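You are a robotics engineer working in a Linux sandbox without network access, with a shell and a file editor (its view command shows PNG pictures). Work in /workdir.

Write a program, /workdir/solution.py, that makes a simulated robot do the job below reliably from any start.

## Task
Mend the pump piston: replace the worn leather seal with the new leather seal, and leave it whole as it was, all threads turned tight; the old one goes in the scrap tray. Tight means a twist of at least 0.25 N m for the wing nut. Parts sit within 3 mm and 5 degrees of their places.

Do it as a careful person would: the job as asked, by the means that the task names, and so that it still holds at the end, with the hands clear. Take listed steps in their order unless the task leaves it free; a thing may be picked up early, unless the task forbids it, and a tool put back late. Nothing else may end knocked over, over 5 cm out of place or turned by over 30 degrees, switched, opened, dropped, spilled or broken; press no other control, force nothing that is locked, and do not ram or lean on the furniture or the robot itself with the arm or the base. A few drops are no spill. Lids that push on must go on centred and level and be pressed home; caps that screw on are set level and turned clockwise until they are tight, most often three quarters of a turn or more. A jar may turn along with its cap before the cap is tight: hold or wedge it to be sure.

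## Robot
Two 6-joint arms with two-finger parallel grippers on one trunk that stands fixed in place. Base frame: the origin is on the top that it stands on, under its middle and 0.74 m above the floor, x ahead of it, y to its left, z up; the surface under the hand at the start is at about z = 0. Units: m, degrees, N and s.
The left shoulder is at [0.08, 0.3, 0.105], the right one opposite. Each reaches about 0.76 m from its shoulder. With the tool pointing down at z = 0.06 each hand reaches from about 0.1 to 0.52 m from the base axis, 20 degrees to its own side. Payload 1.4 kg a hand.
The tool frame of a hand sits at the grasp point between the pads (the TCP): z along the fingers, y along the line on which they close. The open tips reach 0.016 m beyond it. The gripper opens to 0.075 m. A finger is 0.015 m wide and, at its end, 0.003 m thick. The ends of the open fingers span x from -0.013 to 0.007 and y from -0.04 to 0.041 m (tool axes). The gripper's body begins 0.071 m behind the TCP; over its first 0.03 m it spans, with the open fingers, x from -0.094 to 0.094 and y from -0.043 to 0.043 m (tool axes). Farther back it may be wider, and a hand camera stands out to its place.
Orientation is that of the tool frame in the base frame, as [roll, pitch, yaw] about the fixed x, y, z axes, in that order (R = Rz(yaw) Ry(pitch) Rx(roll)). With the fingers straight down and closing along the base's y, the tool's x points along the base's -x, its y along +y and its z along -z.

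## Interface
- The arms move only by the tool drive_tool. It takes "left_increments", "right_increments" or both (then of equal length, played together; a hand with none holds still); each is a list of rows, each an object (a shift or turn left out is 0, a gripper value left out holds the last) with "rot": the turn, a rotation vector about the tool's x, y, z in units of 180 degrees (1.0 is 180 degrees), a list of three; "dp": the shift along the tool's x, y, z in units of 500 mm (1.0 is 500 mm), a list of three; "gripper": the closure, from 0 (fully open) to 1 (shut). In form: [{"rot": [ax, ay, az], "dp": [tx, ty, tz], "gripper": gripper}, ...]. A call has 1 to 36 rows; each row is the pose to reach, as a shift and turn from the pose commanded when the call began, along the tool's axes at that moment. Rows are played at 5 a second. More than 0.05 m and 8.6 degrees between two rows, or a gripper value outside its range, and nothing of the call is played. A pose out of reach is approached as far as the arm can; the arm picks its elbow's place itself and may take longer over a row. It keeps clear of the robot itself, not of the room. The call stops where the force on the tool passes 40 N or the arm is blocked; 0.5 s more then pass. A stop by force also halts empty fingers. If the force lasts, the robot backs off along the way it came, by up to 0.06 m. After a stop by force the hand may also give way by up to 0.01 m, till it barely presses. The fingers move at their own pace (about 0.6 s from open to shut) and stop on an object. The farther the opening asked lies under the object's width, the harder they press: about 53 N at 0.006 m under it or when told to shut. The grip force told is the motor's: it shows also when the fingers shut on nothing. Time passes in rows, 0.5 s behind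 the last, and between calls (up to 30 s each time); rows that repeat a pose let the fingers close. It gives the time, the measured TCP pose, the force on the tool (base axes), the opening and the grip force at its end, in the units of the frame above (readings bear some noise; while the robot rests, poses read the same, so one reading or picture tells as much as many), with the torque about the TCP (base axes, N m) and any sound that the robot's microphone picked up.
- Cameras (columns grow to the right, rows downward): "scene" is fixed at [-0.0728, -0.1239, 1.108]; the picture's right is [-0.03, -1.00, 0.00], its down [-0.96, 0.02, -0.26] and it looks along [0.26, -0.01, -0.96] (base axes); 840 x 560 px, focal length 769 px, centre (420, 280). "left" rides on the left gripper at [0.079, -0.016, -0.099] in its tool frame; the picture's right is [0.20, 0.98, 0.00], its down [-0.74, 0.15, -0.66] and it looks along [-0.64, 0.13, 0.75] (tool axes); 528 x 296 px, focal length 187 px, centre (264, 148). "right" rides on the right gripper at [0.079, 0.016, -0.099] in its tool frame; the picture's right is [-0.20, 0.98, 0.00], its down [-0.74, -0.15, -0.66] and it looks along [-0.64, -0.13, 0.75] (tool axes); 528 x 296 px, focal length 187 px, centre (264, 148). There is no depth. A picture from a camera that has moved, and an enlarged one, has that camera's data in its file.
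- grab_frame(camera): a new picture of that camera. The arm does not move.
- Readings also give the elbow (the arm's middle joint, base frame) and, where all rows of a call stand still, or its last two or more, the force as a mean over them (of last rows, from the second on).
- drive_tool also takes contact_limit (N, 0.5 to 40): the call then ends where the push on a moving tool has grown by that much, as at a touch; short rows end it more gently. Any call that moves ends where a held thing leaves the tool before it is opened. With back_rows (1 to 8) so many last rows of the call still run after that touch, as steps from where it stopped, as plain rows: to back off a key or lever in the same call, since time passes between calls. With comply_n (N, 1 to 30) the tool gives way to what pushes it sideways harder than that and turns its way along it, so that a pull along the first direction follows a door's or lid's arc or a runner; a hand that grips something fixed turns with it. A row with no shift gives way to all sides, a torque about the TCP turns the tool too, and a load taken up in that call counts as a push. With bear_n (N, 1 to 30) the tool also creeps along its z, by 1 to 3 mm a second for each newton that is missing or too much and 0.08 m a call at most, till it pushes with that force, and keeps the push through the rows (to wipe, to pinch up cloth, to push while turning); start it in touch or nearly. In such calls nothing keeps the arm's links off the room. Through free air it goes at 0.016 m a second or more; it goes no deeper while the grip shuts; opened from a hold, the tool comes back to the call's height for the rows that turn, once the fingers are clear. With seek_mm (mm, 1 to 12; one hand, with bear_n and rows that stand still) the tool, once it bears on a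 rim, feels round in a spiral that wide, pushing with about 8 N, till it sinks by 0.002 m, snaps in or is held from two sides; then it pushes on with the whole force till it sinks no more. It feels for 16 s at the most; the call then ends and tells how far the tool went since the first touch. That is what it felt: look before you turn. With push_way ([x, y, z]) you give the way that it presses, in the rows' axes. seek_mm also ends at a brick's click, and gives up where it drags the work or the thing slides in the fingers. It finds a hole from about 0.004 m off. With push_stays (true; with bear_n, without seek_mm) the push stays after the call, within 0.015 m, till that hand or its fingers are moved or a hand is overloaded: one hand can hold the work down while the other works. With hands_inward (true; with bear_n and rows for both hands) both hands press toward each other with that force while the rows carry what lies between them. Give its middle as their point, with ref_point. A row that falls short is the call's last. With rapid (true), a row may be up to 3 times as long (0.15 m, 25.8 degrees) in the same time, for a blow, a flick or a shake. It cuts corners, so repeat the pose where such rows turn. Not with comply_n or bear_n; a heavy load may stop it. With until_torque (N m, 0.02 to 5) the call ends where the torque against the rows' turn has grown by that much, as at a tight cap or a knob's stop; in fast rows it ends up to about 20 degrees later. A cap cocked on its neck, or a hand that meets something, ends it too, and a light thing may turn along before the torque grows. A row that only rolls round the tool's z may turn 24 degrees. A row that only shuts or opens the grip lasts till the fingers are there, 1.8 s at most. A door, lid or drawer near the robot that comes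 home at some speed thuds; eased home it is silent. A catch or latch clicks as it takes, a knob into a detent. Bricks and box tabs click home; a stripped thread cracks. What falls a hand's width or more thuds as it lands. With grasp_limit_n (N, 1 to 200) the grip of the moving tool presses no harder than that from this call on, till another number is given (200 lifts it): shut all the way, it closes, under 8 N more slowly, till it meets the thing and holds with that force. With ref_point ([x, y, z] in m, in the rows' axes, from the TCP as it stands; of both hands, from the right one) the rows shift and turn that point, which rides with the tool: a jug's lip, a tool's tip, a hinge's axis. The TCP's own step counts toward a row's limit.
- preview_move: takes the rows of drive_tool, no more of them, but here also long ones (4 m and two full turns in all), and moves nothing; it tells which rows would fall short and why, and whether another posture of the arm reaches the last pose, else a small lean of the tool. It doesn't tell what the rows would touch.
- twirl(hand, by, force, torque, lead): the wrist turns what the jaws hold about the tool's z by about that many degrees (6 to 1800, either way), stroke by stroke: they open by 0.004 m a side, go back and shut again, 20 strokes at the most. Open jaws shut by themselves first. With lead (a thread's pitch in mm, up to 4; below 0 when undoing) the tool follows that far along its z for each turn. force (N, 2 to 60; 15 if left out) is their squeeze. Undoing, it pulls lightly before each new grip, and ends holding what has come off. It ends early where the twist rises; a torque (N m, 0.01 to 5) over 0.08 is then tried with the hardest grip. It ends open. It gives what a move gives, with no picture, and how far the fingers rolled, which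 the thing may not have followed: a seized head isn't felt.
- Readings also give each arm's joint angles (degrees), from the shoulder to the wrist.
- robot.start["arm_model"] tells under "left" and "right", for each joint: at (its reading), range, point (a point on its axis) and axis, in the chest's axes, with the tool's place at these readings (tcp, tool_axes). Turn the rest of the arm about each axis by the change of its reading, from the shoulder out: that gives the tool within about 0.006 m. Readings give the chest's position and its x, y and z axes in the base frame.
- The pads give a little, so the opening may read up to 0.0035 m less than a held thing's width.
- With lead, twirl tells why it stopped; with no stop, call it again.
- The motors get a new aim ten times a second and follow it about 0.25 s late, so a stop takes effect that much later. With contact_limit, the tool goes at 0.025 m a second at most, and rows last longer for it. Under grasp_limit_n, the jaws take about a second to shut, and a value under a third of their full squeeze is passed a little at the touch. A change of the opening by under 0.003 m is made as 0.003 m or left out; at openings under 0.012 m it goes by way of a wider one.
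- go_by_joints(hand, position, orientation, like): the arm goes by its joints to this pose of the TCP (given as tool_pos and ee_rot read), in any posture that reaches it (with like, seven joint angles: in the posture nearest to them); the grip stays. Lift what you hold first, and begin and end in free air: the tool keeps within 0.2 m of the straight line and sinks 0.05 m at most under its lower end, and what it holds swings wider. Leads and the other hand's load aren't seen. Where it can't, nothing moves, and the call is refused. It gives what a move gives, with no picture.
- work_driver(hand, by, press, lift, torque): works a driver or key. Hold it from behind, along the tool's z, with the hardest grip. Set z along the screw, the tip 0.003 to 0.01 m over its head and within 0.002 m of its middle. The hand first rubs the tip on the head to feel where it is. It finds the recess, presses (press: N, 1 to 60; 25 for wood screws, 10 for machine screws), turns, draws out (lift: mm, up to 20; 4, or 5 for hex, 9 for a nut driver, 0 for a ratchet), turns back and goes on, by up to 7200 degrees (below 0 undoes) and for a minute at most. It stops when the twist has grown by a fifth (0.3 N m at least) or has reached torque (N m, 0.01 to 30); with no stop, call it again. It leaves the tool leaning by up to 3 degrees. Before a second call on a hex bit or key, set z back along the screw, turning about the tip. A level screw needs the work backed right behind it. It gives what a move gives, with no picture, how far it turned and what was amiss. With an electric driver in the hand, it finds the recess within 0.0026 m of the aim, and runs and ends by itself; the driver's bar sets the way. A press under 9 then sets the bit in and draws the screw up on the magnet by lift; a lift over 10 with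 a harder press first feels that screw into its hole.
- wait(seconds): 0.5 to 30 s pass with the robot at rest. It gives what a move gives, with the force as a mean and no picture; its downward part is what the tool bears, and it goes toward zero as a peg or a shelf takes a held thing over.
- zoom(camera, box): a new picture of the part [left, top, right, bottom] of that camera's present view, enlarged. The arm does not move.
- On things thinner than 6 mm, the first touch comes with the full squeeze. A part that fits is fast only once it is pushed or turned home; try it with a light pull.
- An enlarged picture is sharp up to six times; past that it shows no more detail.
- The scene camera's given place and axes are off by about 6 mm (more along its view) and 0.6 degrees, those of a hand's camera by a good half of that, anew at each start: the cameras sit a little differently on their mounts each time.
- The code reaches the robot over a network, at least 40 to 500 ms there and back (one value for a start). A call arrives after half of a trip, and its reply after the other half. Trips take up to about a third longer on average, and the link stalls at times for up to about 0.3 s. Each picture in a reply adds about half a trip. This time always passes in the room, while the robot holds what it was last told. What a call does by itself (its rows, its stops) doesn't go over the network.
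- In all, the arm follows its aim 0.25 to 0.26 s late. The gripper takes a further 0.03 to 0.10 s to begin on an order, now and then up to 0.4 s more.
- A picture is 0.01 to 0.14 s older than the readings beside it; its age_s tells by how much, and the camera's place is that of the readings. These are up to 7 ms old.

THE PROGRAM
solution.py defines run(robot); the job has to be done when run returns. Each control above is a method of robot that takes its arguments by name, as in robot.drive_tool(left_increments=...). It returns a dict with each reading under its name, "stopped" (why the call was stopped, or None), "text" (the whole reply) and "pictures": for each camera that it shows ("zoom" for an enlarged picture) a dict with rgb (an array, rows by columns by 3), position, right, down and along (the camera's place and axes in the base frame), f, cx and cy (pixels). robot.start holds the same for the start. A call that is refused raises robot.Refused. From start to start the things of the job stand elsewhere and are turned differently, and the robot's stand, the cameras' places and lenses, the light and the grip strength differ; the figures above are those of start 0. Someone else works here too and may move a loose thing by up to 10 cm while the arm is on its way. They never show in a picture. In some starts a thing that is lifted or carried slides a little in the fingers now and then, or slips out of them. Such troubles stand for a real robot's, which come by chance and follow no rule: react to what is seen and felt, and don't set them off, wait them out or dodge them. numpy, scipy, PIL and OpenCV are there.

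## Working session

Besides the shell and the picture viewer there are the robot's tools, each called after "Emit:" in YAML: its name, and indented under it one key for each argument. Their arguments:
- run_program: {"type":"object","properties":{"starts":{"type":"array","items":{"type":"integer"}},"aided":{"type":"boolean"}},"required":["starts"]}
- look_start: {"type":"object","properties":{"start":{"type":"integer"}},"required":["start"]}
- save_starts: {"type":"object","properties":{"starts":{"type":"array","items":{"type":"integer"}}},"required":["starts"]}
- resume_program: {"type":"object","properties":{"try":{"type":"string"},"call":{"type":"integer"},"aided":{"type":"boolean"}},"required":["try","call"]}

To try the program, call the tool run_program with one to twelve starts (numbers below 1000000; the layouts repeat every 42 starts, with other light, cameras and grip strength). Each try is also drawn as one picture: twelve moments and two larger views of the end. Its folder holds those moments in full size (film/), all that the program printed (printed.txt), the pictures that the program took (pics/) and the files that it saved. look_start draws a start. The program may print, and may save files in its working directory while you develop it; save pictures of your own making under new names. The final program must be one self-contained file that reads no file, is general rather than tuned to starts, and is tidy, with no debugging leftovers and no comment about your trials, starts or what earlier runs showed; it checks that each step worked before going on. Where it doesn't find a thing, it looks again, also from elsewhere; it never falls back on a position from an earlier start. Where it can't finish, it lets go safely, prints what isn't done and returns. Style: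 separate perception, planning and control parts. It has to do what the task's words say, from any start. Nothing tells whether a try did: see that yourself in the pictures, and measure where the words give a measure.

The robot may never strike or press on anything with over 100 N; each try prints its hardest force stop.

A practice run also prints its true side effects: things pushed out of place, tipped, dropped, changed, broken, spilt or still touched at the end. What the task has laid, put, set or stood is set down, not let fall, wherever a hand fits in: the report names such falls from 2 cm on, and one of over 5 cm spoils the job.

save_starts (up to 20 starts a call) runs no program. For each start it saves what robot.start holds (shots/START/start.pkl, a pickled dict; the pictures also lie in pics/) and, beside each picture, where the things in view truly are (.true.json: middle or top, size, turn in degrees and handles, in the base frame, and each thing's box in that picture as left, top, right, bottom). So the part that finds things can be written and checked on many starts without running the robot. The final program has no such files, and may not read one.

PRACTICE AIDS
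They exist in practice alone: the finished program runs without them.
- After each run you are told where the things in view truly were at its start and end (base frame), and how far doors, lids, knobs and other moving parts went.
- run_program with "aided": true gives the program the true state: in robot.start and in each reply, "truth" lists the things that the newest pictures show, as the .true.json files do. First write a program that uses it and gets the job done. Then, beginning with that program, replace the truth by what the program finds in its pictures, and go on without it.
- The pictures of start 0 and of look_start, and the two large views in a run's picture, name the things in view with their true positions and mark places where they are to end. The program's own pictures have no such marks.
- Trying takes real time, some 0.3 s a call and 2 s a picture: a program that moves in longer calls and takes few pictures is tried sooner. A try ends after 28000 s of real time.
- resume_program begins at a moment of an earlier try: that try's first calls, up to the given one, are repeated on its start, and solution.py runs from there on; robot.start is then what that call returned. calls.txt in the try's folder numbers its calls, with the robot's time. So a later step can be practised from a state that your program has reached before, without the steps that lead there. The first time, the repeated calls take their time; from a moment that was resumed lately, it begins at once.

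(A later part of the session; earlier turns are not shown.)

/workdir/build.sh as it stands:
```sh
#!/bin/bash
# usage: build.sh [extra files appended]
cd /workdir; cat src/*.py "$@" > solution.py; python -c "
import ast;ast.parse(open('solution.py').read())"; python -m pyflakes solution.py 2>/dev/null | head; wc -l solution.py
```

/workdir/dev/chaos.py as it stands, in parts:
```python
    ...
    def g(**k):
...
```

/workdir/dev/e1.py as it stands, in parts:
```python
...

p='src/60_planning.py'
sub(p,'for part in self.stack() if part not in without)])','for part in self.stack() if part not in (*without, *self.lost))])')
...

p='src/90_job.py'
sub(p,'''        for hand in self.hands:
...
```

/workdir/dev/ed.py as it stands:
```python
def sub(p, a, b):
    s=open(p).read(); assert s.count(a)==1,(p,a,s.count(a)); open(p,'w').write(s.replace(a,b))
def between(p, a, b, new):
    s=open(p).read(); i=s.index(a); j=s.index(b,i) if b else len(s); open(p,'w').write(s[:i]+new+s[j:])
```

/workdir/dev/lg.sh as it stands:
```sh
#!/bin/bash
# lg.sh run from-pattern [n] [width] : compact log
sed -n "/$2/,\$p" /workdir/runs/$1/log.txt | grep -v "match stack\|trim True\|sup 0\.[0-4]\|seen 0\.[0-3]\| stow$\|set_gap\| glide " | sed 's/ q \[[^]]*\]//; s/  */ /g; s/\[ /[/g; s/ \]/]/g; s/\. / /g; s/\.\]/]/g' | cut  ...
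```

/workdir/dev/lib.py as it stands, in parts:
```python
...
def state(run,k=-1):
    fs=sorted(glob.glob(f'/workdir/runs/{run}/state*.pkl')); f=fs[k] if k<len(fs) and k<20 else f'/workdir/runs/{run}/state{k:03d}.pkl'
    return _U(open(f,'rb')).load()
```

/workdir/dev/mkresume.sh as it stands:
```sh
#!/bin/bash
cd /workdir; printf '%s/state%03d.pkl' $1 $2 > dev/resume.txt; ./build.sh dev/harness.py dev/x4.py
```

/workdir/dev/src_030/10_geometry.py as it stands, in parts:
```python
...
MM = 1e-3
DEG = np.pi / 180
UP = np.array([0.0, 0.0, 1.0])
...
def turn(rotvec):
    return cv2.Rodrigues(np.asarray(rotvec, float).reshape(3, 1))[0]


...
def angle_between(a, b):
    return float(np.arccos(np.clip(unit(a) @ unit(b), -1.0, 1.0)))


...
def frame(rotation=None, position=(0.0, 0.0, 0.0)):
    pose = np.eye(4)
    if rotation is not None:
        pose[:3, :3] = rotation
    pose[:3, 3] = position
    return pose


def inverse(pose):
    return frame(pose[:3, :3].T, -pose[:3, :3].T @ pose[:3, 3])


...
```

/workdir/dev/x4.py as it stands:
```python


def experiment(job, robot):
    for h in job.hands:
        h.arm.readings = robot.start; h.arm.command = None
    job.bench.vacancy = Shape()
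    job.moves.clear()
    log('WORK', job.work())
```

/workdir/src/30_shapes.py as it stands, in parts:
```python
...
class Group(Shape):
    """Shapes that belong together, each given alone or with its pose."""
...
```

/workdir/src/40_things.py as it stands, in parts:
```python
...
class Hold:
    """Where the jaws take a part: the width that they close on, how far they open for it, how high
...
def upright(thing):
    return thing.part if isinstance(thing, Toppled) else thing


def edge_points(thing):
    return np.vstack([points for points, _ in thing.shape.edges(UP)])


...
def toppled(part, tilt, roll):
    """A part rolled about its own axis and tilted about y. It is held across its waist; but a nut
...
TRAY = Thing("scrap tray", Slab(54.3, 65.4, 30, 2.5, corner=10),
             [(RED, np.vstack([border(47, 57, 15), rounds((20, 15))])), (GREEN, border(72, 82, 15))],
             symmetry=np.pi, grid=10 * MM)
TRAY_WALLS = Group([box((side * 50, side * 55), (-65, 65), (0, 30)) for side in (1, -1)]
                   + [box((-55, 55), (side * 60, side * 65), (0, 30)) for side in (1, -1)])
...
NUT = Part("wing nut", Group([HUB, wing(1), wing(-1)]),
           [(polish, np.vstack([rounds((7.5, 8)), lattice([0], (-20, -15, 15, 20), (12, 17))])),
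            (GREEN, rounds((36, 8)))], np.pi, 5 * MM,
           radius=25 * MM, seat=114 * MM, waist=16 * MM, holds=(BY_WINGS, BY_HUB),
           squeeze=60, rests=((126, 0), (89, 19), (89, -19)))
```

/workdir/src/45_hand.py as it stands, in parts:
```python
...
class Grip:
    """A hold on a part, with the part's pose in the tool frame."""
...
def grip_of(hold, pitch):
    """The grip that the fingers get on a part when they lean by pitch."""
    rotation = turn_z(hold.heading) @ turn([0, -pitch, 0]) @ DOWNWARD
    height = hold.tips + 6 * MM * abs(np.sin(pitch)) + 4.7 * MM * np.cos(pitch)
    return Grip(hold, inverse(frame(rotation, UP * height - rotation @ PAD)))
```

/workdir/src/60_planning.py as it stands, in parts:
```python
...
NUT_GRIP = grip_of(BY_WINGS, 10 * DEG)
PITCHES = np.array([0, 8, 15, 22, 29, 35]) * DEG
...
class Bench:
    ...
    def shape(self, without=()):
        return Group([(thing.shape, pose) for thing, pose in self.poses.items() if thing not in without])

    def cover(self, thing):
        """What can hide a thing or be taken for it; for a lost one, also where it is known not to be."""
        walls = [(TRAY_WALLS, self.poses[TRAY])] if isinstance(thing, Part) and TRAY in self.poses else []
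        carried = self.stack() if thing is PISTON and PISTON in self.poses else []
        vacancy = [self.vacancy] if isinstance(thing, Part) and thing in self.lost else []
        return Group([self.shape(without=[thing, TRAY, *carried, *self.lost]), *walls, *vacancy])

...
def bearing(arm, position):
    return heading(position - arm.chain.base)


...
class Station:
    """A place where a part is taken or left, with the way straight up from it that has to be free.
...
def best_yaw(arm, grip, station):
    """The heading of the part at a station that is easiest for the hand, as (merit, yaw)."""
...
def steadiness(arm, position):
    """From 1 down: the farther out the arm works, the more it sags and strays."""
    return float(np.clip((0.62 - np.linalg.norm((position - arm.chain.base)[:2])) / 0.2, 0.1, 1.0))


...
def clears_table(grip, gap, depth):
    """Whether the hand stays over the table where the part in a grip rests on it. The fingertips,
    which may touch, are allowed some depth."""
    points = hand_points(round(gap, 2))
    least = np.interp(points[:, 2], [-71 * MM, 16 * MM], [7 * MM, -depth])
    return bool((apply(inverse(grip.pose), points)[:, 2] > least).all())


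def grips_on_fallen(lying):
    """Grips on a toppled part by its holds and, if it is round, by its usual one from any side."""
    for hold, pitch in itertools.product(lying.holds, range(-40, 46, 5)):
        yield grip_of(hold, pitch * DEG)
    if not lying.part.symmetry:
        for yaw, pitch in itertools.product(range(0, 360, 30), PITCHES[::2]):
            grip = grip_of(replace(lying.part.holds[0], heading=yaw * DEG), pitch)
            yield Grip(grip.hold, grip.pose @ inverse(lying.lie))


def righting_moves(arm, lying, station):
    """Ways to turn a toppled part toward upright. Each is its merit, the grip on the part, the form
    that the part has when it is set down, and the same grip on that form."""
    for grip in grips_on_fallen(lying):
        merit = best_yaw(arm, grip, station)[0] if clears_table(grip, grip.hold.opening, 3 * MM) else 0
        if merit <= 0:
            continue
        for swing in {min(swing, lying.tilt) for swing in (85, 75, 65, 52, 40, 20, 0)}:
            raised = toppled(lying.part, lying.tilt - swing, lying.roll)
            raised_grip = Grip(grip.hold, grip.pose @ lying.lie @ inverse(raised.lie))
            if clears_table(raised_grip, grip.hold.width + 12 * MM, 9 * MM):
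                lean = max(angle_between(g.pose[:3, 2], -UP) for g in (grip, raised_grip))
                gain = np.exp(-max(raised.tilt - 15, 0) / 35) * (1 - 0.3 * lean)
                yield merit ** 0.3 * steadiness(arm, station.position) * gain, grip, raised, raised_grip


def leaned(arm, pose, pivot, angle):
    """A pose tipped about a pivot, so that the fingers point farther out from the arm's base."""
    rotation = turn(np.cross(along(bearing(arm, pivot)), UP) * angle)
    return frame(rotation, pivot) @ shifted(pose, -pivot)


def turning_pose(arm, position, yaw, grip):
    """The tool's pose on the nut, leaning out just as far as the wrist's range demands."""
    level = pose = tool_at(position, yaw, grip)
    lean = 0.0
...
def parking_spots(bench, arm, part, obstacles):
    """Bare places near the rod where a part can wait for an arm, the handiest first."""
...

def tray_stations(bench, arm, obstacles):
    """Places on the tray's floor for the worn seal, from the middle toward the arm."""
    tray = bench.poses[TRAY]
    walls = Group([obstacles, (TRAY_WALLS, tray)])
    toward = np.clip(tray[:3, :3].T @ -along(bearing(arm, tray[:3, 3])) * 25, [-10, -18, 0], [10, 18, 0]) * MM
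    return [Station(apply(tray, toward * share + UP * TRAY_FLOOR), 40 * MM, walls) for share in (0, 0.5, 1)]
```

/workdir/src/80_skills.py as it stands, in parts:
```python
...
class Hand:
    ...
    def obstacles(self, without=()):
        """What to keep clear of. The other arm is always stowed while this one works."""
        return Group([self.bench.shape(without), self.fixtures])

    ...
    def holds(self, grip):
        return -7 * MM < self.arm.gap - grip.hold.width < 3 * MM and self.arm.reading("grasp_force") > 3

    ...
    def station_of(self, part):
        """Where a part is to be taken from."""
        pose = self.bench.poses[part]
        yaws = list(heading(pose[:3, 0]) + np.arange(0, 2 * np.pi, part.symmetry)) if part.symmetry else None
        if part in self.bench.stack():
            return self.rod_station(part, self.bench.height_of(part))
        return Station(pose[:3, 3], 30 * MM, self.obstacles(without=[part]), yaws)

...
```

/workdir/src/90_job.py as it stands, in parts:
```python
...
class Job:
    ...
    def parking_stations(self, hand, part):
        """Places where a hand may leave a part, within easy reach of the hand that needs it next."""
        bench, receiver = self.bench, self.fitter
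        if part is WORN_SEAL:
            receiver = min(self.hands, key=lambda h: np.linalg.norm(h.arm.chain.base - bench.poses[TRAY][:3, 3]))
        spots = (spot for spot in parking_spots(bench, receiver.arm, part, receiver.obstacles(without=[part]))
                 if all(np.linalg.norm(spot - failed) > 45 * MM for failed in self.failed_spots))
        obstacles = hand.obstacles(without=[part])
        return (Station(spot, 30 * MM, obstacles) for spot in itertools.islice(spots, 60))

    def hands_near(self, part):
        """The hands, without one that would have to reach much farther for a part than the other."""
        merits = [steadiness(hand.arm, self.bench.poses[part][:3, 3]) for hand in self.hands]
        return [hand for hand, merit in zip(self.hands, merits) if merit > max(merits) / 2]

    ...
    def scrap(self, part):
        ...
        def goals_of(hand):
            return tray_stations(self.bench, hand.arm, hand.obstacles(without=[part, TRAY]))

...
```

Emit:
run_program:
  starts: [8,19,20,21,22,23,24,25,26,27,29,30]
  aided: true

```text
start 8: the program ran to its end; ended at 314 s after 167 calls; force stops 0; side effects: none; picture: runs/036_start8/film.png
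truly, at the start (base frame, m): piston body middle [0.31, -0.18, 0.059], turned -90.0 degrees; new leather seal middle [0.489, 0.059, 0.009], turned 88.0 degrees; follower middle [0.31, -0.18, 0.089], turned -90.0 degrees; spacer middle [0.31, -0.18, 0.108], turned -90.0 degrees; wing nut middle [0.31, -0.18, 0.126], turned -90.0 degrees; worn leather seal middle [0.31, -0.18, 0.081], turned -90.0 degrees; scrap tray top [0.34, -0.45, 0.004], turned -90.0 degrees; leaflet middle [0.606, -0.292, 0.133], turned -94.0 degrees; scrap tray middle [0.34, -0.45, 0.015], turned -90.0 degrees; bench oiler middle [0.67, 0.36, 0.086], turned -60.0 degrees; tallow tin middle [0.68, 0.24, 0.023], turned -80.0 degrees
truly, at the end (base frame, m): piston body middle [0.31, -0.18, 0.059], turned -90.0 degrees; new leather seal middle [0.489, 0.059, 0.009], turned 88.0 degrees; follower middle [0.493, -0.318, 0.017], turned 171.0 degrees; spacer middle [0.19, -0.083, 0.006], turned -56.0 degrees; wing nut middle [0.292, -0.044, 0.012], turned -40.0 degrees; worn leather seal middle [0.31, -0.18, 0.081], turned -90.0 degrees; scrap tray top [0.34, -0.45, 0.004], turned -90.0 degrees; scrap tray middle [0.34, -0.45, 0.015], turned -90.0 degrees; guest cup middle [0.261, 0.781, 0.042], turned -135.0 degrees
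Setback: the follower left the fingers
Setback: no hand can take the toppled follower
Setback: no hand can take the toppled follower
Setback: no hand can take the toppled follower
Setback: no hand can take the toppled follower
Setback: no hand can take the toppled follower
Setback: moving the follower about does not help
Setback: moving the follower about does not help
Setback: moving the follower about does not help
Setback: moving the follower about does not help
Setback: moving the follower about does not help
Setback: moving the follower about does not help
Not done: the new seal is not on its seat; the follower is not on its seat; the spacer is not on its seat; the wing nut is not on its seat; the worn seal is not in the scrap tray; the wing nut has not been turned tight.

start 19: the program ran to its end; ended at 874 s after 461 calls; force stops 0; side effects: none; picture: runs/036_start19/film.png
truly, at the start (base frame, m): piston body middle [0.26, 0.02, 0.059], turned -90.0 degrees; new leather seal middle [0.269, 0.213, 0.009], turned 104.0 degrees; follower middle [0.26, 0.02, 0.089], turned -90.0 degrees; spacer middle [0.26, 0.02, 0.108], turned -90.0 degrees; wing nut middle [0.26, 0.02, 0.126], turned -90.0 degrees; worn leather seal middle [0.26, 0.02, 0.081], turned -90.0 degrees; scrap tray top [0.29, -0.25, 0.004], turned -90.0 degrees; scrap tray middle [0.29, -0.25, 0.015], turned -90.0 degrees; pump barrel middle [0.59, -0.48, 0.108], turned -90.0 degrees; tallow tin middle [0.63, 0.44, 0.023], turned -80.0 degrees; leaflet middle [0.523, -0.002, 0.133], turned -90.0 degrees; bench oiler middle [0.62, 0.56, 0.086], turned -60.0 degrees
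truly, at the end (base frame, m): piston body middle [0.26, 0.02, 0.059], turned -90.0 degrees; new leather seal middle [0.259, 0.02, 0.08], turned 74.0 degrees; follower middle [0.26, 0.02, 0.089], turned -135.0 degrees; spacer middle [0.26, 0.02, 0.108], turned -90.0 degrees; wing nut middle [0.26, 0.02, 0.126], turned -133.0 degrees; worn leather seal middle [0.282, -0.248, 0.013], turned -136.0 degrees; scrap tray top [0.29, -0.25, 0.004], turned -90.0 degrees; scrap tray middle [0.29, -0.25, 0.015], turned -90.0 degrees
Setback: the follower left the fingers
Setback: the follower left the fingers
Setback: the follower left the fingers
Done: the new seal is fitted, the wing nut is tight and the worn seal lies in the tray.

start 20: the program ran to its end; ended at 1192 s after 661 calls; force stops 0; side effects: none; picture: runs/036_start20/film.png
truly, at the start (base frame, m): piston body middle [0.26, 0.02, 0.059], turned -90.0 degrees; new leather seal middle [0.277, 0.236, 0.009], turned 97.0 degrees; follower middle [0.26, 0.02, 0.089], turned -90.0 degrees; spacer middle [0.26, 0.02, 0.108], turned -90.0 degrees; wing nut middle [0.26, 0.02, 0.126], turned -90.0 degrees; worn leather seal middle [0.26, 0.02, 0.081], turned -90.0 degrees; scrap tray top [0.29, -0.25, 0.004], turned -90.0 degrees; scrap tray middle [0.29, -0.25, 0.015], turned -90.0 degrees; pump barrel middle [0.59, -0.48, 0.108], turned -90.0 degrees; tallow tin middle [0.63, 0.44, 0.023], turned -80.0 degrees; leaflet middle [0.54, 0.009, 0.133], turned -86.0 degrees; bench oiler middle [0.62, 0.56, 0.086], turned -60.0 degrees
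truly, at the end (base frame, m): piston body middle [0.26, 0.02, 0.059], turned -91.0 degrees; new leather seal middle [0.26, 0.02, 0.08], turned 61.0 degrees; follower middle [0.26, 0.02, 0.089], turned 171.0 degrees; wing nut middle [0.26, 0.02, 0.126], turned -131.0 degrees; worn leather seal middle [0.287, -0.249, 0.013], turned -129.0 degrees; scrap tray top [0.29, -0.25, 0.004], turned -90.0 degrees; scrap tray middle [0.29, -0.25, 0.015], turned -90.0 degrees
Setback: the follower left the fingers
Setback: the follower left the fingers
Setback: the follower left the fingers
Done: the new seal is fitted, the wing nut is tight and the worn seal lies in the tray.

start 21: the program ran to its end; ended at 692 s after 428 calls; force stops 0; side effects: none; picture: runs/036_start21/film.png
truly, at the start (base frame, m): piston body middle [0.31, 0.17, 0.059], turned -90.0 degrees; new leather seal middle [0.413, 0.133, 0.009], turned 151.0 degrees; follower middle [0.31, 0.17, 0.089], turned -90.0 degrees; spacer middle [0.31, 0.17, 0.108], turned -90.0 degrees; wing nut middle [0.31, 0.17, 0.126], turned -90.0 degrees; worn leather seal middle [0.31, 0.17, 0.081], turned -90.0 degrees; scrap tray top [0.34, -0.1, 0.004], turned -90.0 degrees; scrap tray middle [0.34, -0.1, 0.015], turned -90.0 degrees; pump barrel middle [0.64, -0.33, 0.108], turned -90.0 degrees; leaflet middle [0.619, 0.037, 0.133], turned -87.0 degrees; tallow tin middle [0.68, 0.59, 0.023], turned -80.0 degrees
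truly, at the end (base frame, m): piston body middle [0.31, 0.17, 0.059], turned -90.0 degrees; new leather seal middle [0.31, 0.17, 0.08], turned 89.0 degrees; follower middle [0.31, 0.17, 0.089], turned -39.0 degrees; spacer middle [0.31, 0.17, 0.108], turned -74.0 degrees; wing nut middle [0.31, 0.17, 0.126], turned -109.0 degrees; worn leather seal middle [0.337, -0.096, 0.013], turned -89.0 degrees; scrap tray top [0.34, -0.1, 0.004], turned -90.0 degrees
Setback: the follower left the fingers
Setback: the follower left the fingers
Setback: the follower left the fingers
Setback: the follower left the fingers
Done: the new seal is fitted, the wing nut is tight and the worn seal lies in the tray.

start 22: the program ran to its end; ended at 410 s after 222 calls; force stops 0; side effects: none; picture: runs/036_start22/film.png
truly, at the start (base frame, m): piston body middle [0.21, -0.18, 0.059], turned -90.0 degrees; new leather seal middle [0.26, 0.076, 0.009], turned -69.0 degrees; follower middle [0.21, -0.18, 0.089], turned -90.0 degrees; spacer middle [0.21, -0.18, 0.108], turned -90.0 degrees; wing nut middle [0.21, -0.18, 0.126], turned -90.0 degrees; worn leather seal middle [0.21, -0.18, 0.081], turned -90.0 degrees; scrap tray top [0.24, -0.45, 0.004], turned -90.0 degrees; leaflet middle [0.528, -0.277, 0.133], turned -89.0 degrees; bench oiler middle [0.57, 0.36, 0.086], turned -60.0 degrees; tallow tin middle [0.58, 0.24, 0.023], turned -80.0 degrees; scrap tray middle [0.24, -0.45, 0.015], turned -90.0 degrees; pump barrel middle [0.54, -0.68, 0.108], turned -90.0 degrees
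truly, at the end (base frame, m): piston body middle [0.21, -0.18, 0.059], turned -90.0 degrees; new leather seal middle [0.21, -0.18, 0.081], turned -91.0 degrees; follower middle [0.124, -0.234, 0.013], turned 123.0 degrees; spacer middle [0.171, -0.041, 0.006], turned -62.0 degrees; wing nut middle [0.329, -0.242, 0.012], turned -76.0 degrees; worn leather seal middle [0.239, -0.45, 0.013], turned -131.0 degrees; scrap tray top [0.24, -0.45, 0.004], turned -90.0 degrees; scrap tray middle [0.24, -0.45, 0.015], turned -90.0 degrees
Setback: the follower left the fingers
Setback: no hand can take the follower
Setback: no hand can take the follower
Setback: no hand can take the follower
Setback: no hand can take the follower
Setback: no hand can take the follower
Setback: moving the follower about does not help
Setback: moving the follower about does not help
Setback: moving the follower about does not help
Setback: moving the follower about does not help
Setback: moving the follower about does not help
Setback: moving the follower about does not help
Not done: the follower is not on its seat; the spacer is not on its seat; the wing nut is not on its seat; the wing nut has not been turned tight.

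start 23: the program ran to its end; ended at 688 s after 418 calls; force stops 0; side effects: none; picture: runs/036_start23/film.png
truly, at the start (base frame, m): piston body middle [0.31, 0.07, 0.059], turned -90.0 degrees; new leather seal middle [0.379, 0.173, 0.009], turned -11.0 degrees; follower middle [0.31, 0.07, 0.089], turned -90.0 degrees; spacer middle [0.31, 0.07, 0.108], turned -90.0 degrees; wing nut middle [0.31, 0.07, 0.126], turned -90.0 degrees; worn leather seal middle [0.31, 0.07, 0.081], turned -90.0 degrees; scrap tray top [0.34, -0.2, 0.004], turned -90.0 degrees; scrap tray middle [0.34, -0.2, 0.015], turned -90.0 degrees; leaflet middle [0.562, 0.124, 0.133], turned -92.0 degrees; pump barrel middle [0.64, -0.43, 0.108], turned -90.0 degrees; tallow tin middle [0.68, 0.49, 0.023], turned -80.0 degrees; bench oiler middle [0.67, 0.61, 0.086], turned -60.0 degrees
truly, at the end (base frame, m): piston body middle [0.31, 0.07, 0.059], turned -90.0 degrees; new leather seal middle [0.31, 0.07, 0.08], turned -77.0 degrees; follower middle [0.31, 0.07, 0.089], turned -99.0 degrees; spacer middle [0.31, 0.07, 0.108], turned -89.0 degrees; wing nut middle [0.31, 0.07, 0.126], turned -119.0 degrees; worn leather seal middle [0.332, -0.199, 0.013], turned 157.0 degrees; scrap tray top [0.34, -0.2, 0.004], turned -90.0 degrees; scrap tray middle [0.34, -0.2, 0.015], turned -90.0 degrees
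Setback: the worn seal left the fingers
Setback: the follower left the fingers
Setback: the follower left the fingers
Done: the new seal is fitted, the wing nut is tight and the worn seal lies in the tray.

start 24: the program ran to its end; ended at 1076 s after 598 calls; force stops 0; side effects: none; picture: runs/036_start24/film.png
truly, at the start (base frame, m): piston body middle [0.31, 0.07, 0.059], turned -90.0 degrees; new leather seal middle [0.383, 0.254, 0.009], turned 3.0 degrees; follower middle [0.31, 0.07, 0.089], turned -90.0 degrees; spacer middle [0.31, 0.07, 0.108], turned -90.0 degrees; wing nut middle [0.31, 0.07, 0.126], turned -90.0 degrees; worn leather seal middle [0.31, 0.07, 0.081], turned -90.0 degrees; scrap tray top [0.34, -0.2, 0.004], turned -90.0 degrees; scrap tray middle [0.34, -0.2, 0.015], turned -90.0 degrees; leaflet middle [0.623, 0.144, 0.133], turned -81.0 degrees; pump barrel middle [0.64, -0.43, 0.108], turned -90.0 degrees; tallow tin middle [0.68, 0.49, 0.023], turned -80.0 degrees; bench oiler middle [0.67, 0.61, 0.086], turned -60.0 degrees
truly, at the end (base frame, m): piston body middle [0.31, 0.07, 0.059], turned -90.0 degrees; new leather seal middle [0.31, 0.07, 0.08], turned -30.0 degrees; follower middle [0.31, 0.07, 0.089], turned 166.0 degrees; spacer middle [0.31, 0.07, 0.108], turned -89.0 degrees; wing nut middle [0.31, 0.07, 0.126], turned -121.0 degrees; worn leather seal middle [0.334, -0.2, 0.013], turned -126.0 degrees; scrap tray top [0.34, -0.2, 0.004], turned -90.0 degrees; scrap tray middle [0.34, -0.2, 0.015], turned -90.0 degrees
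Setback: the follower left the fingers
Setback: the follower left the fingers
Setback: the follower left the fingers
Done: the new seal is fitted, the wing nut is tight and the worn seal lies in the tray.

start 25: the program ran to its end; ended at 369 s after 213 calls; force stops 0; side effects: none; picture: runs/036_start25/film.png
truly, at the start (base frame, m): piston body middle [0.31, 0.07, 0.059], turned -90.0 degrees; new leather seal middle [0.408, 0.169, 0.009], turned 175.0 degrees; follower middle [0.31, 0.07, 0.089], turned -90.0 degrees; spacer middle [0.31, 0.07, 0.108], turned -90.0 degrees; wing nut middle [0.31, 0.07, 0.126], turned -90.0 degrees; worn leather seal middle [0.31, 0.07, 0.081], turned -90.0 degrees; scrap tray top [0.34, -0.2, 0.004], turned -90.0 degrees; scrap tray middle [0.34, -0.2, 0.015], turned -90.0 degrees; leaflet middle [0.585, 0.09, 0.133], turned -88.0 degrees; pump barrel middle [0.64, -0.43, 0.108], turned -90.0 degrees; tallow tin middle [0.68, 0.49, 0.023], turned -80.0 degrees; bench oiler middle [0.67, 0.61, 0.086], turned -60.0 degrees
truly, at the end (base frame, m): piston body middle [0.31, 0.07, 0.059], turned -90.0 degrees; new leather seal middle [0.408, 0.169, 0.009], turned 175.0 degrees; follower middle [0.208, 0.006, 0.013], turned -112.0 degrees; spacer middle [0.307, 0.209, 0.006], turned -68.0 degrees; wing nut middle [0.19, 0.051, 0.012], turned -167.0 degrees; worn leather seal middle [0.338, -0.236, 0.025], turned -132.0 degrees; scrap tray top [0.34, -0.2, 0.004], turned -90.0 degrees; scrap tray middle [0.34, -0.2, 0.015], turned -90.0 degrees
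Setback: the follower left the fingers
Setback: the worn seal left the fingers
Setback: no hand can take the toppled worn seal
Setback: no hand can take the toppled worn seal
Setback: no hand can take the toppled worn seal
Setback: no hand can take the toppled worn seal
Setback: no hand can take the toppled worn seal
Setback: no hand can take the toppled worn seal
Setback: moving the worn seal about does not help
Setback: moving the worn seal about does not help
Setback: moving the worn seal about does not help
Setback: moving the worn seal about does not help
Not done: the new seal is not on its seat; the follower is not on its seat; the spacer is not on its seat; the wing nut is not on its seat; the worn seal is not in the scrap tray; the wing nut has not been turned tight.

start 26: the program ran to its end; ended at 823 s after 541 calls; force stops 0; side effects: none; picture: runs/036_start26/film.png
truly, at the start (base frame, m): piston body middle [0.21, -0.23, 0.059], turned -90.0 degrees; new leather seal middle [0.157, -0.043, 0.009], turned 71.0 degrees; follower middle [0.21, -0.23, 0.089], turned -90.0 degrees; spacer middle [0.21, -0.23, 0.108], turned -90.0 degrees; wing nut middle [0.21, -0.23, 0.126], turned -90.0 degrees; worn leather seal middle [0.21, -0.23, 0.081], turned -90.0 degrees; scrap tray top [0.24, -0.5, 0.004], turned -90.0 degrees; leaflet middle [0.503, -0.349, 0.133], turned -85.0 degrees; bench oiler middle [0.57, 0.31, 0.086], turned -60.0 degrees; tallow tin middle [0.58, 0.19, 0.023], turned -80.0 degrees; scrap tray middle [0.24, -0.5, 0.015], turned -90.0 degrees
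truly, at the end (base frame, m): new leather seal middle [0.21, -0.23, 0.08], turned 23.0 degrees; follower middle [0.21, -0.23, 0.089], turned -58.0 degrees; spacer middle [0.21, -0.229, 0.108], turned -90.0 degrees; wing nut middle [0.21, -0.23, 0.126], turned -58.0 degrees; worn leather seal middle [0.237, -0.499, 0.013], turned -110.0 degrees; scrap tray middle [0.24, -0.5, 0.015], turned -90.0 degrees; breakfast tray middle [0.185, 0.795, 0.013], turned -90.0 degrees
Setback: the follower left the fingers
Setback: the follower left the fingers
Setback: the follower left the fingers
Done: the new seal is fitted, the wing nut is tight and the worn seal lies in the tray.

start 27: the program ran to its end; ended at 755 s after 412 calls; force stops 0; side effects: none; picture: runs/036_start27/film.png
truly, at the start (base frame, m): piston body middle [0.31, 0.07, 0.059], turned -90.0 degrees; new leather seal middle [0.382, 0.263, 0.009], turned 174.0 degrees; follower middle [0.31, 0.07, 0.089], turned -90.0 degrees; spacer middle [0.31, 0.07, 0.108], turned -90.0 degrees; wing nut middle [0.31, 0.07, 0.126], turned -90.0 degrees; worn leather seal middle [0.31, 0.07, 0.081], turned -90.0 degrees; scrap tray top [0.34, -0.2, 0.004], turned -90.0 degrees; scrap tray middle [0.34, -0.2, 0.015], turned -90.0 degrees; pump barrel middle [0.64, -0.43, 0.108], turned -90.0 degrees; leaflet middle [0.581, -0.051, 0.133], turned -89.0 degrees; tallow tin middle [0.68, 0.49, 0.023], turned -80.0 degrees; bench oiler middle [0.67, 0.61, 0.086], turned -60.0 degrees
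truly, at the end (base frame, m): piston body middle [0.31, 0.07, 0.059], turned -90.0 degrees; new leather seal middle [0.31, 0.07, 0.081], turned 139.0 degrees; follower middle [0.31, 0.07, 0.089], turned 54.0 degrees; spacer middle [0.31, 0.07, 0.108], turned -90.0 degrees; wing nut middle [0.192, 0.05, 0.012], turned 56.0 degrees; worn leather seal middle [0.337, -0.198, 0.013], turned -24.0 degrees; scrap tray top [0.34, -0.2, 0.004], turned -90.0 degrees; scrap tray middle [0.34, -0.2, 0.015], turned -90.0 degrees
Setback: the follower left the fingers
Setback: the worn seal left the fingers
Setback: the follower left the fingers
Setback: the left hand has no room for the wing nut
Setback: moving the wing nut about does not help
Setback: moving the wing nut about does not help
Setback: moving the wing nut about does not help
Setback: moving the wing nut about does not help
Setback: moving the wing nut about does not help
Setback: moving the wing nut about does not help
Setback: moving the wing nut about does not help
Setback: moving the wing nut about does not help
Not done: the wing nut is not on its seat; the wing nut has not been turned tight.

start 29: the program ran to its end; ended at 935 s after 514 calls; force stops 0; side effects: none; picture: runs/036_start29/film.png
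truly, at the start (base frame, m): piston body middle [0.31, 0.17, 0.059], turned -90.0 degrees; new leather seal middle [0.413, 0.155, 0.009], turned -34.0 degrees; follower middle [0.31, 0.17, 0.089], turned -90.0 degrees; spacer middle [0.31, 0.17, 0.108], turned -90.0 degrees; wing nut middle [0.31, 0.17, 0.126], turned -90.0 degrees; worn leather seal middle [0.31, 0.17, 0.081], turned -90.0 degrees; scrap tray top [0.34, -0.1, 0.004], turned -90.0 degrees; scrap tray middle [0.34, -0.1, 0.015], turned -90.0 degrees; leaflet middle [0.626, 0.198, 0.133], turned -95.0 degrees; pump barrel middle [0.64, -0.33, 0.108], turned -90.0 degrees; tallow tin middle [0.68, 0.59, 0.023], turned -80.0 degrees
truly, at the end (base frame, m): piston body middle [0.31, 0.17, 0.059], turned -90.0 degrees; new leather seal middle [0.31, 0.17, 0.08], turned -100.0 degrees; follower middle [0.31, 0.17, 0.089], turned 3.0 degrees; spacer middle [0.311, 0.17, 0.108], turned -63.0 degrees; wing nut middle [0.31, 0.17, 0.126], turned -104.0 degrees; worn leather seal middle [0.338, -0.099, 0.013], turned -87.0 degrees; scrap tray top [0.34, -0.106, 0.004], turned -89.0 degrees
Setback: the follower left the fingers
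Setback: the follower left the fingers
Setback: no hand can take the toppled follower
Setback: no hand can take the toppled follower
Setback: the follower left the fingers
Setback: the left hand has no room for the spacer
Done: the new seal is fitted, the wing nut is tight and the worn seal lies in the tray.

start 30: the program ran to its end; ended at 838 s after 492 calls; force stops 0; side effects: none; picture: runs/036_start30/film.png
truly, at the start (base frame, m): piston body middle [0.31, -0.03, 0.059], turned -90.0 degrees; new leather seal middle [0.3, 0.283, 0.009], turned 108.0 degrees; follower middle [0.31, -0.03, 0.089], turned -90.0 degrees; spacer middle [0.31, -0.03, 0.108], turned -90.0 degrees; wing nut middle [0.31, -0.03, 0.126], turned -90.0 degrees; worn leather seal middle [0.31, -0.03, 0.081], turned -90.0 degrees; scrap tray top [0.34, -0.3, 0.004], turned -90.0 degrees; scrap tray middle [0.34, -0.3, 0.015], turned -90.0 degrees; tallow tin middle [0.68, 0.39, 0.023], turned -80.0 degrees; pump barrel middle [0.64, -0.53, 0.108], turned -90.0 degrees; leaflet middle [0.602, 0.001, 0.133], turned -90.0 degrees; bench oiler middle [0.67, 0.51, 0.086], turned -60.0 degrees
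truly, at the end (base frame, m): piston body middle [0.31, -0.03, 0.059], turned -90.0 degrees; new leather seal middle [0.31, -0.03, 0.08], turned 57.0 degrees; follower middle [0.31, -0.03, 0.089], turned -38.0 degrees; spacer middle [0.31, -0.03, 0.108], turned -59.0 degrees; wing nut middle [0.31, -0.03, 0.126], turned -30.0 degrees; worn leather seal middle [0.341, -0.299, 0.013], turned 90.0 degrees; scrap tray top [0.34, -0.3, 0.004], turned -90.0 degrees; scrap tray middle [0.34, -0.3, 0.015], turned -90.0 degrees
Setback: the follower left the fingers
Setback: the follower is not as it was
Setback: the worn seal left the fingers
Setback: the new seal left the fingers
Done: the new seal is fitted, the wing nut is tight and the worn seal lies in the tray.
```

```bash
cd /workdir && grep -n "wing nut\|start_nut\|SETBACK" runs/036_start27/log.txt | sed 's/  */ /g' | cut -c1-140 | head -50; echo; grep -B12 -A6 "no room for the spacer" runs/036_start29/log.txt | sed 's/ q \[[^]]*\]//; s/  */ /g' | cut -c1-150
```

```text
23: 18.8 #15 put_aside wing nut
171:186.5 #106 see_on_table wing nut
176:186.5 #107 -> wing nut
228:236.2 #131 SETBACK in set_down the follower left the fingers
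293:303.9 #169 SETBACK in set_down the worn seal left the fingers
487:445.9 #252 SETBACK in start_on_rod the follower left the fingers
688:583.4 #330 start_nut
691:583.4 #330 take wing nut w49 h0 p10
693:586.7 #331 see_on_table wing nut
695:586.7 #332 -> wing nut
696:586.7 #332 SETBACK in take the left hand has no room for the wing nut
698:588.0 #333 start_nut
700:588.0 #333 put_aside wing nut
701:588.0 #333 pick_up wing nut . (left right)
703:588.0 #333 take wing nut w20 h90 p22
705:605.8 #334 see_on_table wing nut
710:605.8 #335 -> wing nut
711:605.8 #335 close_on wing nut [200. 40.5 1.2] -1.138 w20 h90 p22
732:627.4 #346 see_on_table wing nut
734:627.4 #347 -> wing nut
735:627.4 #347 start_nut
737:627.4 #347 put_aside wing nut
738:627.4 #347 pick_up wing nut . (left right)
740:627.4 #347 take wing nut w20 h90 p-0
742:638.1 #348 see_on_table wing nut
747:638.1 #349 -> wing nut
748:638.1 #349 close_on wing nut [175.6 45. 1.3] 2.521 w20 h90 p-0
769:655.0 #360 see_on_table wing nut
774:655.0 #361 -> wing nut
775:655.0 #361 start_nut
777:655.0 #361 put_aside wing nut
778:655.0 #361 pick_up wing nut . (left right)
780:655.0 #361 take wing nut w20 h90 p-0
782:666.5 #362 see_on_table wing nut
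787:666.5 #363 -> wing nut
788:666.5 #363 close_on wing nut [176.4 44.2 2. ] 2.518 w20 h90 p-0
809:683.6 #374 see_on_table wing nut
814:683.6 #375 -> wing nut
815:683.6 #375 start_nut
817:683.6 #375 put_aside wing nut
818:683.6 #375 pick_up wing nut . (left right)
820:683.6 #375 take wing nut w20 h90 p-0
822:694.6 #376 see_on_table wing nut
827:694.6 #377 -> wing nut
828:694.6 #377 close_on wing nut [176.7 44.4 1.8] 2.529 w20 h90 p-0
849:711.8 #388 see_on_table wing nut
854:711.8 #389 -> wing nut
855:711.8 #389 start_nut
857:711.8 #389 put_aside wing nut
858:711.8 #389 pick_up wing nut . (left right)

595.0 #318 take spacer w34 h0 p8
599.5 #319 glide l n7 err [ 0.3 -1.4 -1.3] at [280. 32. 74.] F[-0. 0. -0.] Tz 0.00 gap 53.7/0
599.5 #319 see_on_table spacer
599.5 #320 match spacer pic 320 sup 0.02 seen 1.00 at [302.9 12.7 1.1] d [ 20.1 -12.8 0.1 -0. -0. -0. ]
599.5 #320 match spacer pic 320 sup 0.04 seen 1.00 at [300. 13.7 5.7] d [ 17.8 -13.3 0.3 0.3 0.7 0.5]
599.5 #320 match spacer pic 320 sup 0.07 seen 1.00 at [297.1 8.9 9.9] d [ 11.3 -16.3 0.3 -1.5 -6.1 -1.6]
599.5 #320 match spacer pic 320 sup 0.09 seen 1.00 at [297.1 16.1 13.3] d [12.5 -5.6 0.2 -0.9 -1.4 3. ]
599.5 #320 match spacer pic 320 sup 0.17 seen 1.00 at [299.8 14.6 15.9] d [ 22.1 -10. 0.1 0.2 1.8 -2.8]
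599.5 #320 match spacer pic 320 sup 0.11 seen 1.00 at [283.8 -10.2 17.1] d [ -1.5 -30.5 -0.5 0.3 0.3 -1.9]
599.5 #320 match spacer pic 320 sup 0.12 seen 1.00 at [300.1 12.8 18.4] d [ 11.8 -15.2 0.2 1. -1.8 10.9]
599.5 #322 match spacer pic 322 sup 0.99 seen 0.98 at [338. -14.8 1.6] d [ 3.2 3.6 1.6 -0.4 0. -0. ]
599.5 #322 -> spacer
599.5 #322 SETBACK in take the left hand has no room for the spacer
599.5 #322 retreat
603.0 #323 fit spacer
603.0 #323 pick_up spacer . (left right)
603.0 #323 stow
603.0 #323 take spacer w34 h0 p29
606.2 #324 glide l n5 err [1.7 0.8 0.1] at [342. 17. 70.] F[ 2. -2. 1.] Tz 0.06 gap 53.7/0
```

```bash
cd /workdir && for r in 8 22 25; do grep -h "TRUTH" runs/036_start$r/log.txt | sed 's/  */ /g'; dev/lg.sh 036_start$r "no hand can" 8 130; ls runs/036_start$r/fit*.jpg | tail -1; ls runs/036_start$r/film | tail -2; done; python3 - <<'E'
import cv2,glob,numpy as np
ims=[]
for r in (8,22,25):
    a=cv2.imread(sorted(glob.glob(f'/workdir/runs/036_start{r}/fit*.jpg'))[-1]); a=cv2.resize(a,(640,360))
    ims.append(a)
cv2.imwrite('/workdir/view/a.png',np.vstack([np.hstack(ims[:2]),np.hstack([ims[2],ims[2]*0])]))
E
```

```text
255.3 #135 TRUTH follower [0.493, -0.318, 0.017] [-0.016, 0.05] yaw 171.0 tilt 122
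258.1 #140 SETBACK in stand_up no hand can take the toppled follower
258.1 #140 retreat
264.6 #141 find follower@120/0
266.6 #143 see_on_table follower@120/0
266.6 #144 match follower@120 pic 144 sup 0.74 seen 1.00 at [496.8 -323.5 -0.7] d [0.1 -1.5 -0.7 -1.9 0.1 -1.5]
266.6 #144 match follower pic 144 sup 0.84 seen 1.00 at [495.3 -326.1 25.8] d [-1.3 -1 1.7 -2.6 4.3 -4.4]
266.6 #144 -> follower@120/0
266.6 #144 stand_up follower@120/0
runs/036_start8/fit160.jpg
10_275s.png
11_314s.png
240.4 #135 TRUTH follower [0.124, -0.234, 0.013] [0.0, 0.026] yaw 123.0 tilt 0
312.8 #184 SETBACK in put_aside no hand can take the follower
312.8 #184 retreat
321.7 #185 find follower
326.9 #189 see_on_table follower
326.9 #190 match follower pic 190 sup 0.84 seen 1.00 at [112.5 -231.3 0] d [-0.5 0.2 0 0.1 0.2 -0]
326.9 #190 -> follower
326.9 #190 fit follower
326.9 #190 pick_up follower  (right)
runs/036_start22/fit214.jpg
10_362s.png
11_410s.png
251.8 #145 TRUTH follower [0.208, 0.006, 0.013] [0.0, 0.026] yaw -112.0 tilt 0
318.2 #181 TRUTH worn leather seal [0.338, -0.236, 0.025] [-0.004, 0.054] yaw -132.0 tilt 31
318.2 #184 SETBACK in stand_up no hand can take the toppled worn seal
318.2 #184 retreat
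326.7 #185 find worn seal@30/0
331.0 #187 see_on_table worn seal@30/0
331.0 #188 match seal@30 pic 188 sup 0.93 seen 1.00 at [320.6 -243.9 3] d [0.2 -0.7 3 -0.7 0 0.2]
331.0 #188 -> worn seal@30/0
331.0 #188 stand_up worn seal@30/0
331.0 #188 SETBACK in stand_up no hand can take the toppled worn seal
runs/036_start25/fit208.jpg
10_344s.png
11_369s.png
```

View /workdir/view/a.png

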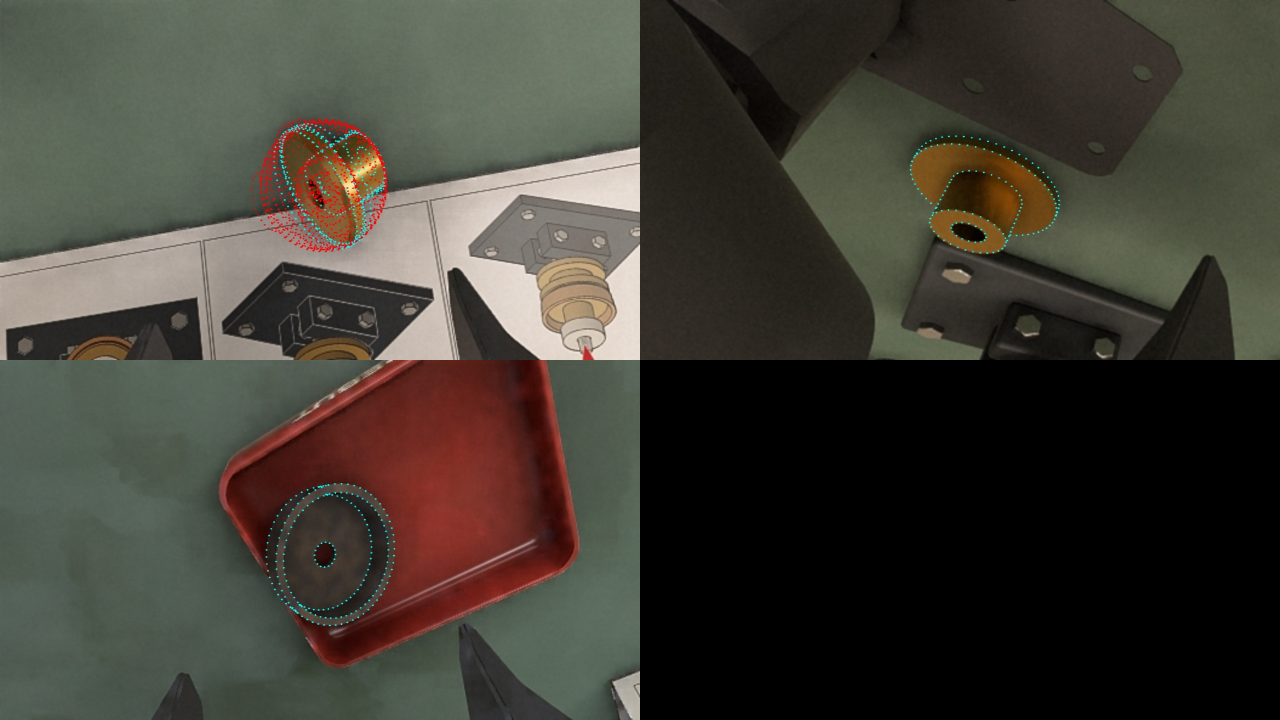

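```bash
cd /workdir && python3 - <<'E'
import sys; sys.path.insert(0,'dev')
from ed import *
P='src/60_planning.py'; J='src/90_job.py'
sub(P,'''        return Group([(thing.shape, pose) for thing, pose in self.poses.items() if thing not in without])
''','''        return Group([(TRAY_WALLS if thing is TRAY else thing.shape, pose)
                      for thing, pose in self.poses.items() if thing not in without])
''')
sub(P,'''        walls = [(TRAY_WALLS, self.poses[TRAY])] if isinstance(thing, Part) and TRAY in self.poses else []
''','')
sub(P,'''without=[thing, TRAY, *carried, *self.lost]), *walls, *vacancy])''','''without=[thing, *carried, *self.lost]), *vacancy])''')
sub(P,'''    walls = Group([obstacles, (TRAY_WALLS, tray)])
''','')
sub(P,'''40 * MM, walls) for share''','''40 * MM, obstacles) for share''')
sub(J,'''hand.obstacles(without=[part, TRAY])''','''hand.obstacles(without=[part])''')
between(P,'def grips_on_fallen','def leaned','''def grips_on_fallen(lying):
    """Grips on a toppled part by its holds; if it is round, also by its usual one and by its faces."""
    part = lying.part
    for hold, pitch in itertools.product(lying.holds, range(-40, 46, 5)):
        yield grip_of(hold, pitch * DEG)
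    if part.symmetry:
        return
    for yaw, pitch in itertools.product(range(0, 360, 30), PITCHES[::2]):
        grip = grip_of(replace(part.holds[0], heading=yaw * DEG), pitch)
        yield Grip(grip.hold, grip.pose @ inverse(lying.lie))
    thickness = edge_points(part)[:, 2].max()
    on_edge = frame(turn([0, np.pi / 2, 0]), [-thickness / 2, 0, 0])
    for yaw, pitch in itertools.product((90, -90), range(-45, 46, 15)):
        grip = grip_of(Hold(thickness, thickness + 20 * MM, -3 * MM, yaw * DEG), pitch * DEG)
        yield Grip(grip.hold, grip.pose @ on_edge @ inverse(lying.lie))


def righting_moves(arm, lying, station):
    """Ways to turn a toppled part toward upright. Each is its merit, the grip on the part, the form
    that the part has when it is set down, and the same grip on that form."""
    for grip in grips_on_fallen(lying):
        merit = best_yaw(arm, grip, station)[0] if clears_table(grip, grip.hold.opening, 3 * MM) else 0
        if merit <= 0:
            continue
        for swing in {min(swing, lying.tilt) for swing in (85, 75, 65, 52, 40, 20, 0)}:
            raised = toppled(lying.part, lying.tilt - swing, lying.roll)
            raised_grip = Grip(grip.hold, grip.pose @ lying.lie @ inverse(raised.lie))
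            if clears_table(raised_grip, grip.hold.width + 12 * MM, 9 * MM):
                lean = max(angle_between(g.pose[:3, 2], -UP) for g in (grip, raised_grip))
                level_jaws = (1 - abs(raised_grip.pose[1, 2])) ** 3
                gain = np.exp(-max(raised.tilt - 15, 0) / 35) * (1 - 0.3 * lean) * level_jaws
                yield merit ** 0.3 * steadiness(arm, station.position) * gain, grip, raised, raised_grip


''')
sub(P,'''def tray_stations(''','''def nut_headings(arm, spot, obstacles):
    """The headings in which the nut may stand at a spot for an arm to take it by its wings."""
    yaws = [yaw for yaw in bearing(arm, spot) + np.arange(-90, 91, 15) * DEG
            if best_yaw(arm, NUT_GRIP, Station(spot, 30 * MM, obstacles, [yaw]))[0] > 0.5]
    return yaws + [yaw + np.pi for yaw in yaws]


def tray_stations(''')
between(J,'''        spots = (spot for spot in parking_spots(''','''    def hands_near''','''        obstacles = receiver.obstacles(without=[part])
        for spot in itertools.islice(parking_spots(bench, receiver.arm, part, obstacles), 60):
            yaws = nut_headings(receiver.arm, spot, obstacles) if part is NUT else None
            if yaws != [] and all(np.linalg.norm(spot - failed) > 45 * MM for failed in self.failed_spots):
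                yield Station(spot, 30 * MM, hand.obstacles(without=[part]), yaws)

''')
E
cd dev && cat > t.py <<'E'
from lib import *
import time
for run,call in (('036_start8',144),('036_start25',188),('036_start29',None),('035_start16',None)):
    fs=sorted(glob.glob(f'/workdir/runs/{run}/state*.pkl'))
    for k in [int(f[-7:-4]) for f in fs]:
        if call and k!=call: continue
        job=state(run,k)
        L=[t for t in job.bench.poses if isinstance(t,Toppled)]
        if not L or job.bench.lost: continue
        lying=L[0]; t=time.time()
        print(run,k,lying.name,lying.tilt,(job.bench.poses[lying][:3,3]*1e3).round())
        for hand in job.hands:
            M=sorted(righting_moves(hand.arm,lying,hand.station_of(lying)),key=lambda m:-m[0])
            print('  ',hand.arm.side,len(M),[(round(float(m[0]),3),round(m[1].hold.width*1e3),m[2].tilt,round(angle_between(m[1].pose[:3,2],-UP)/DEG)) for m in M[:4]],'%.1fs'%(time.time()-t))
job=state('036_start27',347); t=time.time()
for s in list(job.parking_stations(job.fitter,NUT))[:3]: print((s.position*1e3).round(),np.round(np.array(s.yaws)/DEG))
print(time.time()-t)
E
python3 t.py
```

```text
036_start8 144 follower 120 [ 497. -324.   -1.]
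   left 0 [] 0.0s
   right 13 [(0.053, 26, 80, 41), (0.04, 26, 80, 52), (0.032, 26, 68, 41), (0.03, 26, 100, 41)] 0.2s
036_start25 188 worn seal 30 [ 321. -244.    3.]
   left 24 [(0.048, 60, 0, 44), (0.044, 60, 0, 33), (0.042, 60, 0, 41), (0.039, 60, 0, 26)] 0.1s
   right 98 [(0.529, 60, 10, 10), (0.516, 60, 10, 10), (0.514, 60, 10, 5), (0.514, 60, 10, 15)] 0.4s
036_start29 15 follower 125 [201. -37.   3.]
   left 29 [(0.134, 50, 73, 5), (0.134, 50, 73, 0), (0.12, 50, 73, 10), (0.103, 50, 85, 5)] 0.1s
   right 130 [(0.255, 50, 50, 35), (0.213, 50, 50, 40), (0.203, 50, 60, 30), (0.201, 50, 50, 25)] 0.3s
036_start29 221 follower 145 [323. -20.   0.]
   left 26 [(0.058, 50, 93, 5), (0.056, 50, 93, 0), (0.045, 50, 105, 5), (0.043, 50, 105, 0)] 0.1s
   right 29 [(0.059, 50, 93, 5), (0.057, 50, 93, 0), (0.054, 50, 93, 10), (0.045, 50, 105, 5)] 0.2s
036_start29 225 follower 145 [324. -26.  -3.]
   left 0 [] 0.1s
   right 0 [] 0.3s
036_start29 229 follower 160 [325. -24.   1.]
   left 1 [(0.004, 50, 160, 40)] 0.1s
   right 18 [(0.017, 50, 108, 10), (0.015, 50, 120, 0), (0.014, 50, 120, 5), (0.013, 50, 120, 10)] 0.2s
036_start29 257 follower 125 [201. -37.   3.]
   left 29 [(0.134, 50, 73, 5), (0.134, 50, 73, 0), (0.12, 50, 73, 10), (0.103, 50, 85, 5)] 0.1s
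   right 130 [(0.255, 50, 50, 35), (0.213, 50, 50, 40), (0.203, 50, 60, 30), (0.201, 50, 50, 25)] 0.3s
035_start16 142 wing nut 89 [164. 169.   4.]
   left 0 [] 0.1s
   right 0 [] 0.1s
035_start16 146 wing nut 89 [166. 168.   4.]
   left 0 [] 0.1s
   right 0 [] 0.1s
035_start16 150 wing nut 89 [166. 169.   3.]
   left 0 [] 0.1s
   right 0 [] 0.1s
035_start16 154 wing nut 89 [166. 168.   4.]
   left 0 [] 0.1s
   right 0 [] 0.1s
035_start16 158 wing nut 89 [165. 169.   3.]
   left 0 [] 0.1s
   right 0 [] 0.2s
035_start16 162 wing nut 89 [165. 169.   4.]
   left 0 [] 0.1s
   right 0 [] 0.2s
[177.  44.   0.] [-125. -110.  -95.  -80.  -65.   10.   55.   70.   85.  100.  115.  190.]
[177.  24.   0.] [-112.  -97.  -82.  -67.  -52.   23.   68.   83.   98.  113.  128.  203.]
[177.   4.   0.] [-113.  -98.  -83.  -68.  -53.  -38.   22.   67.   82.   97.  112.  127.  142.  202.]
4.051306247711182
```

```bash
cd /workdir && sed -i 's/^    job.bench.vacancy = Shape()$/    pass/' dev/x4.py && dev/mkresume.sh 036_start8 144
```

```text
2451 solution.py
```

Emit:
resume_program:
  try: "036_start8"
  call: 144

```text
start 8: the program ran to its end; ended at 827 s after 290 calls; force stops 0; side effects: none; picture: runs/037_start8/film.png
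truly, at the start (base frame, m): piston body middle [0.31, -0.18, 0.059], turned -90.0 degrees; new leather seal middle [0.489, 0.059, 0.009], turned 88.0 degrees; follower middle [0.31, -0.18, 0.089], turned -90.0 degrees; spacer middle [0.31, -0.18, 0.108], turned -90.0 degrees; wing nut middle [0.31, -0.18, 0.126], turned -90.0 degrees; worn leather seal middle [0.31, -0.18, 0.081], turned -90.0 degrees; scrap tray top [0.34, -0.45, 0.004], turned -90.0 degrees; leaflet middle [0.606, -0.292, 0.133], turned -94.0 degrees; scrap tray middle [0.34, -0.45, 0.015], turned -90.0 degrees; bench oiler middle [0.67, 0.36, 0.086], turned -60.0 degrees; tallow tin middle [0.68, 0.24, 0.023], turned -80.0 degrees
truly, at the end (base frame, m): piston body middle [0.31, -0.18, 0.059], turned -90.0 degrees; new leather seal middle [0.31, -0.18, 0.08], turned 40.0 degrees; follower middle [0.31, -0.18, 0.089], turned 10.0 degrees; spacer middle [0.31, -0.18, 0.108], turned -89.0 degrees; wing nut middle [0.31, -0.18, 0.126], turned -52.0 degrees; worn leather seal middle [0.34, -0.449, 0.013], turned -113.0 degrees; scrap tray top [0.34, -0.45, 0.004], turned -90.0 degrees; scrap tray middle [0.34, -0.45, 0.015], turned -90.0 degrees; guest cup middle [0.261, 0.781, 0.042], turned -135.0 degrees
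```

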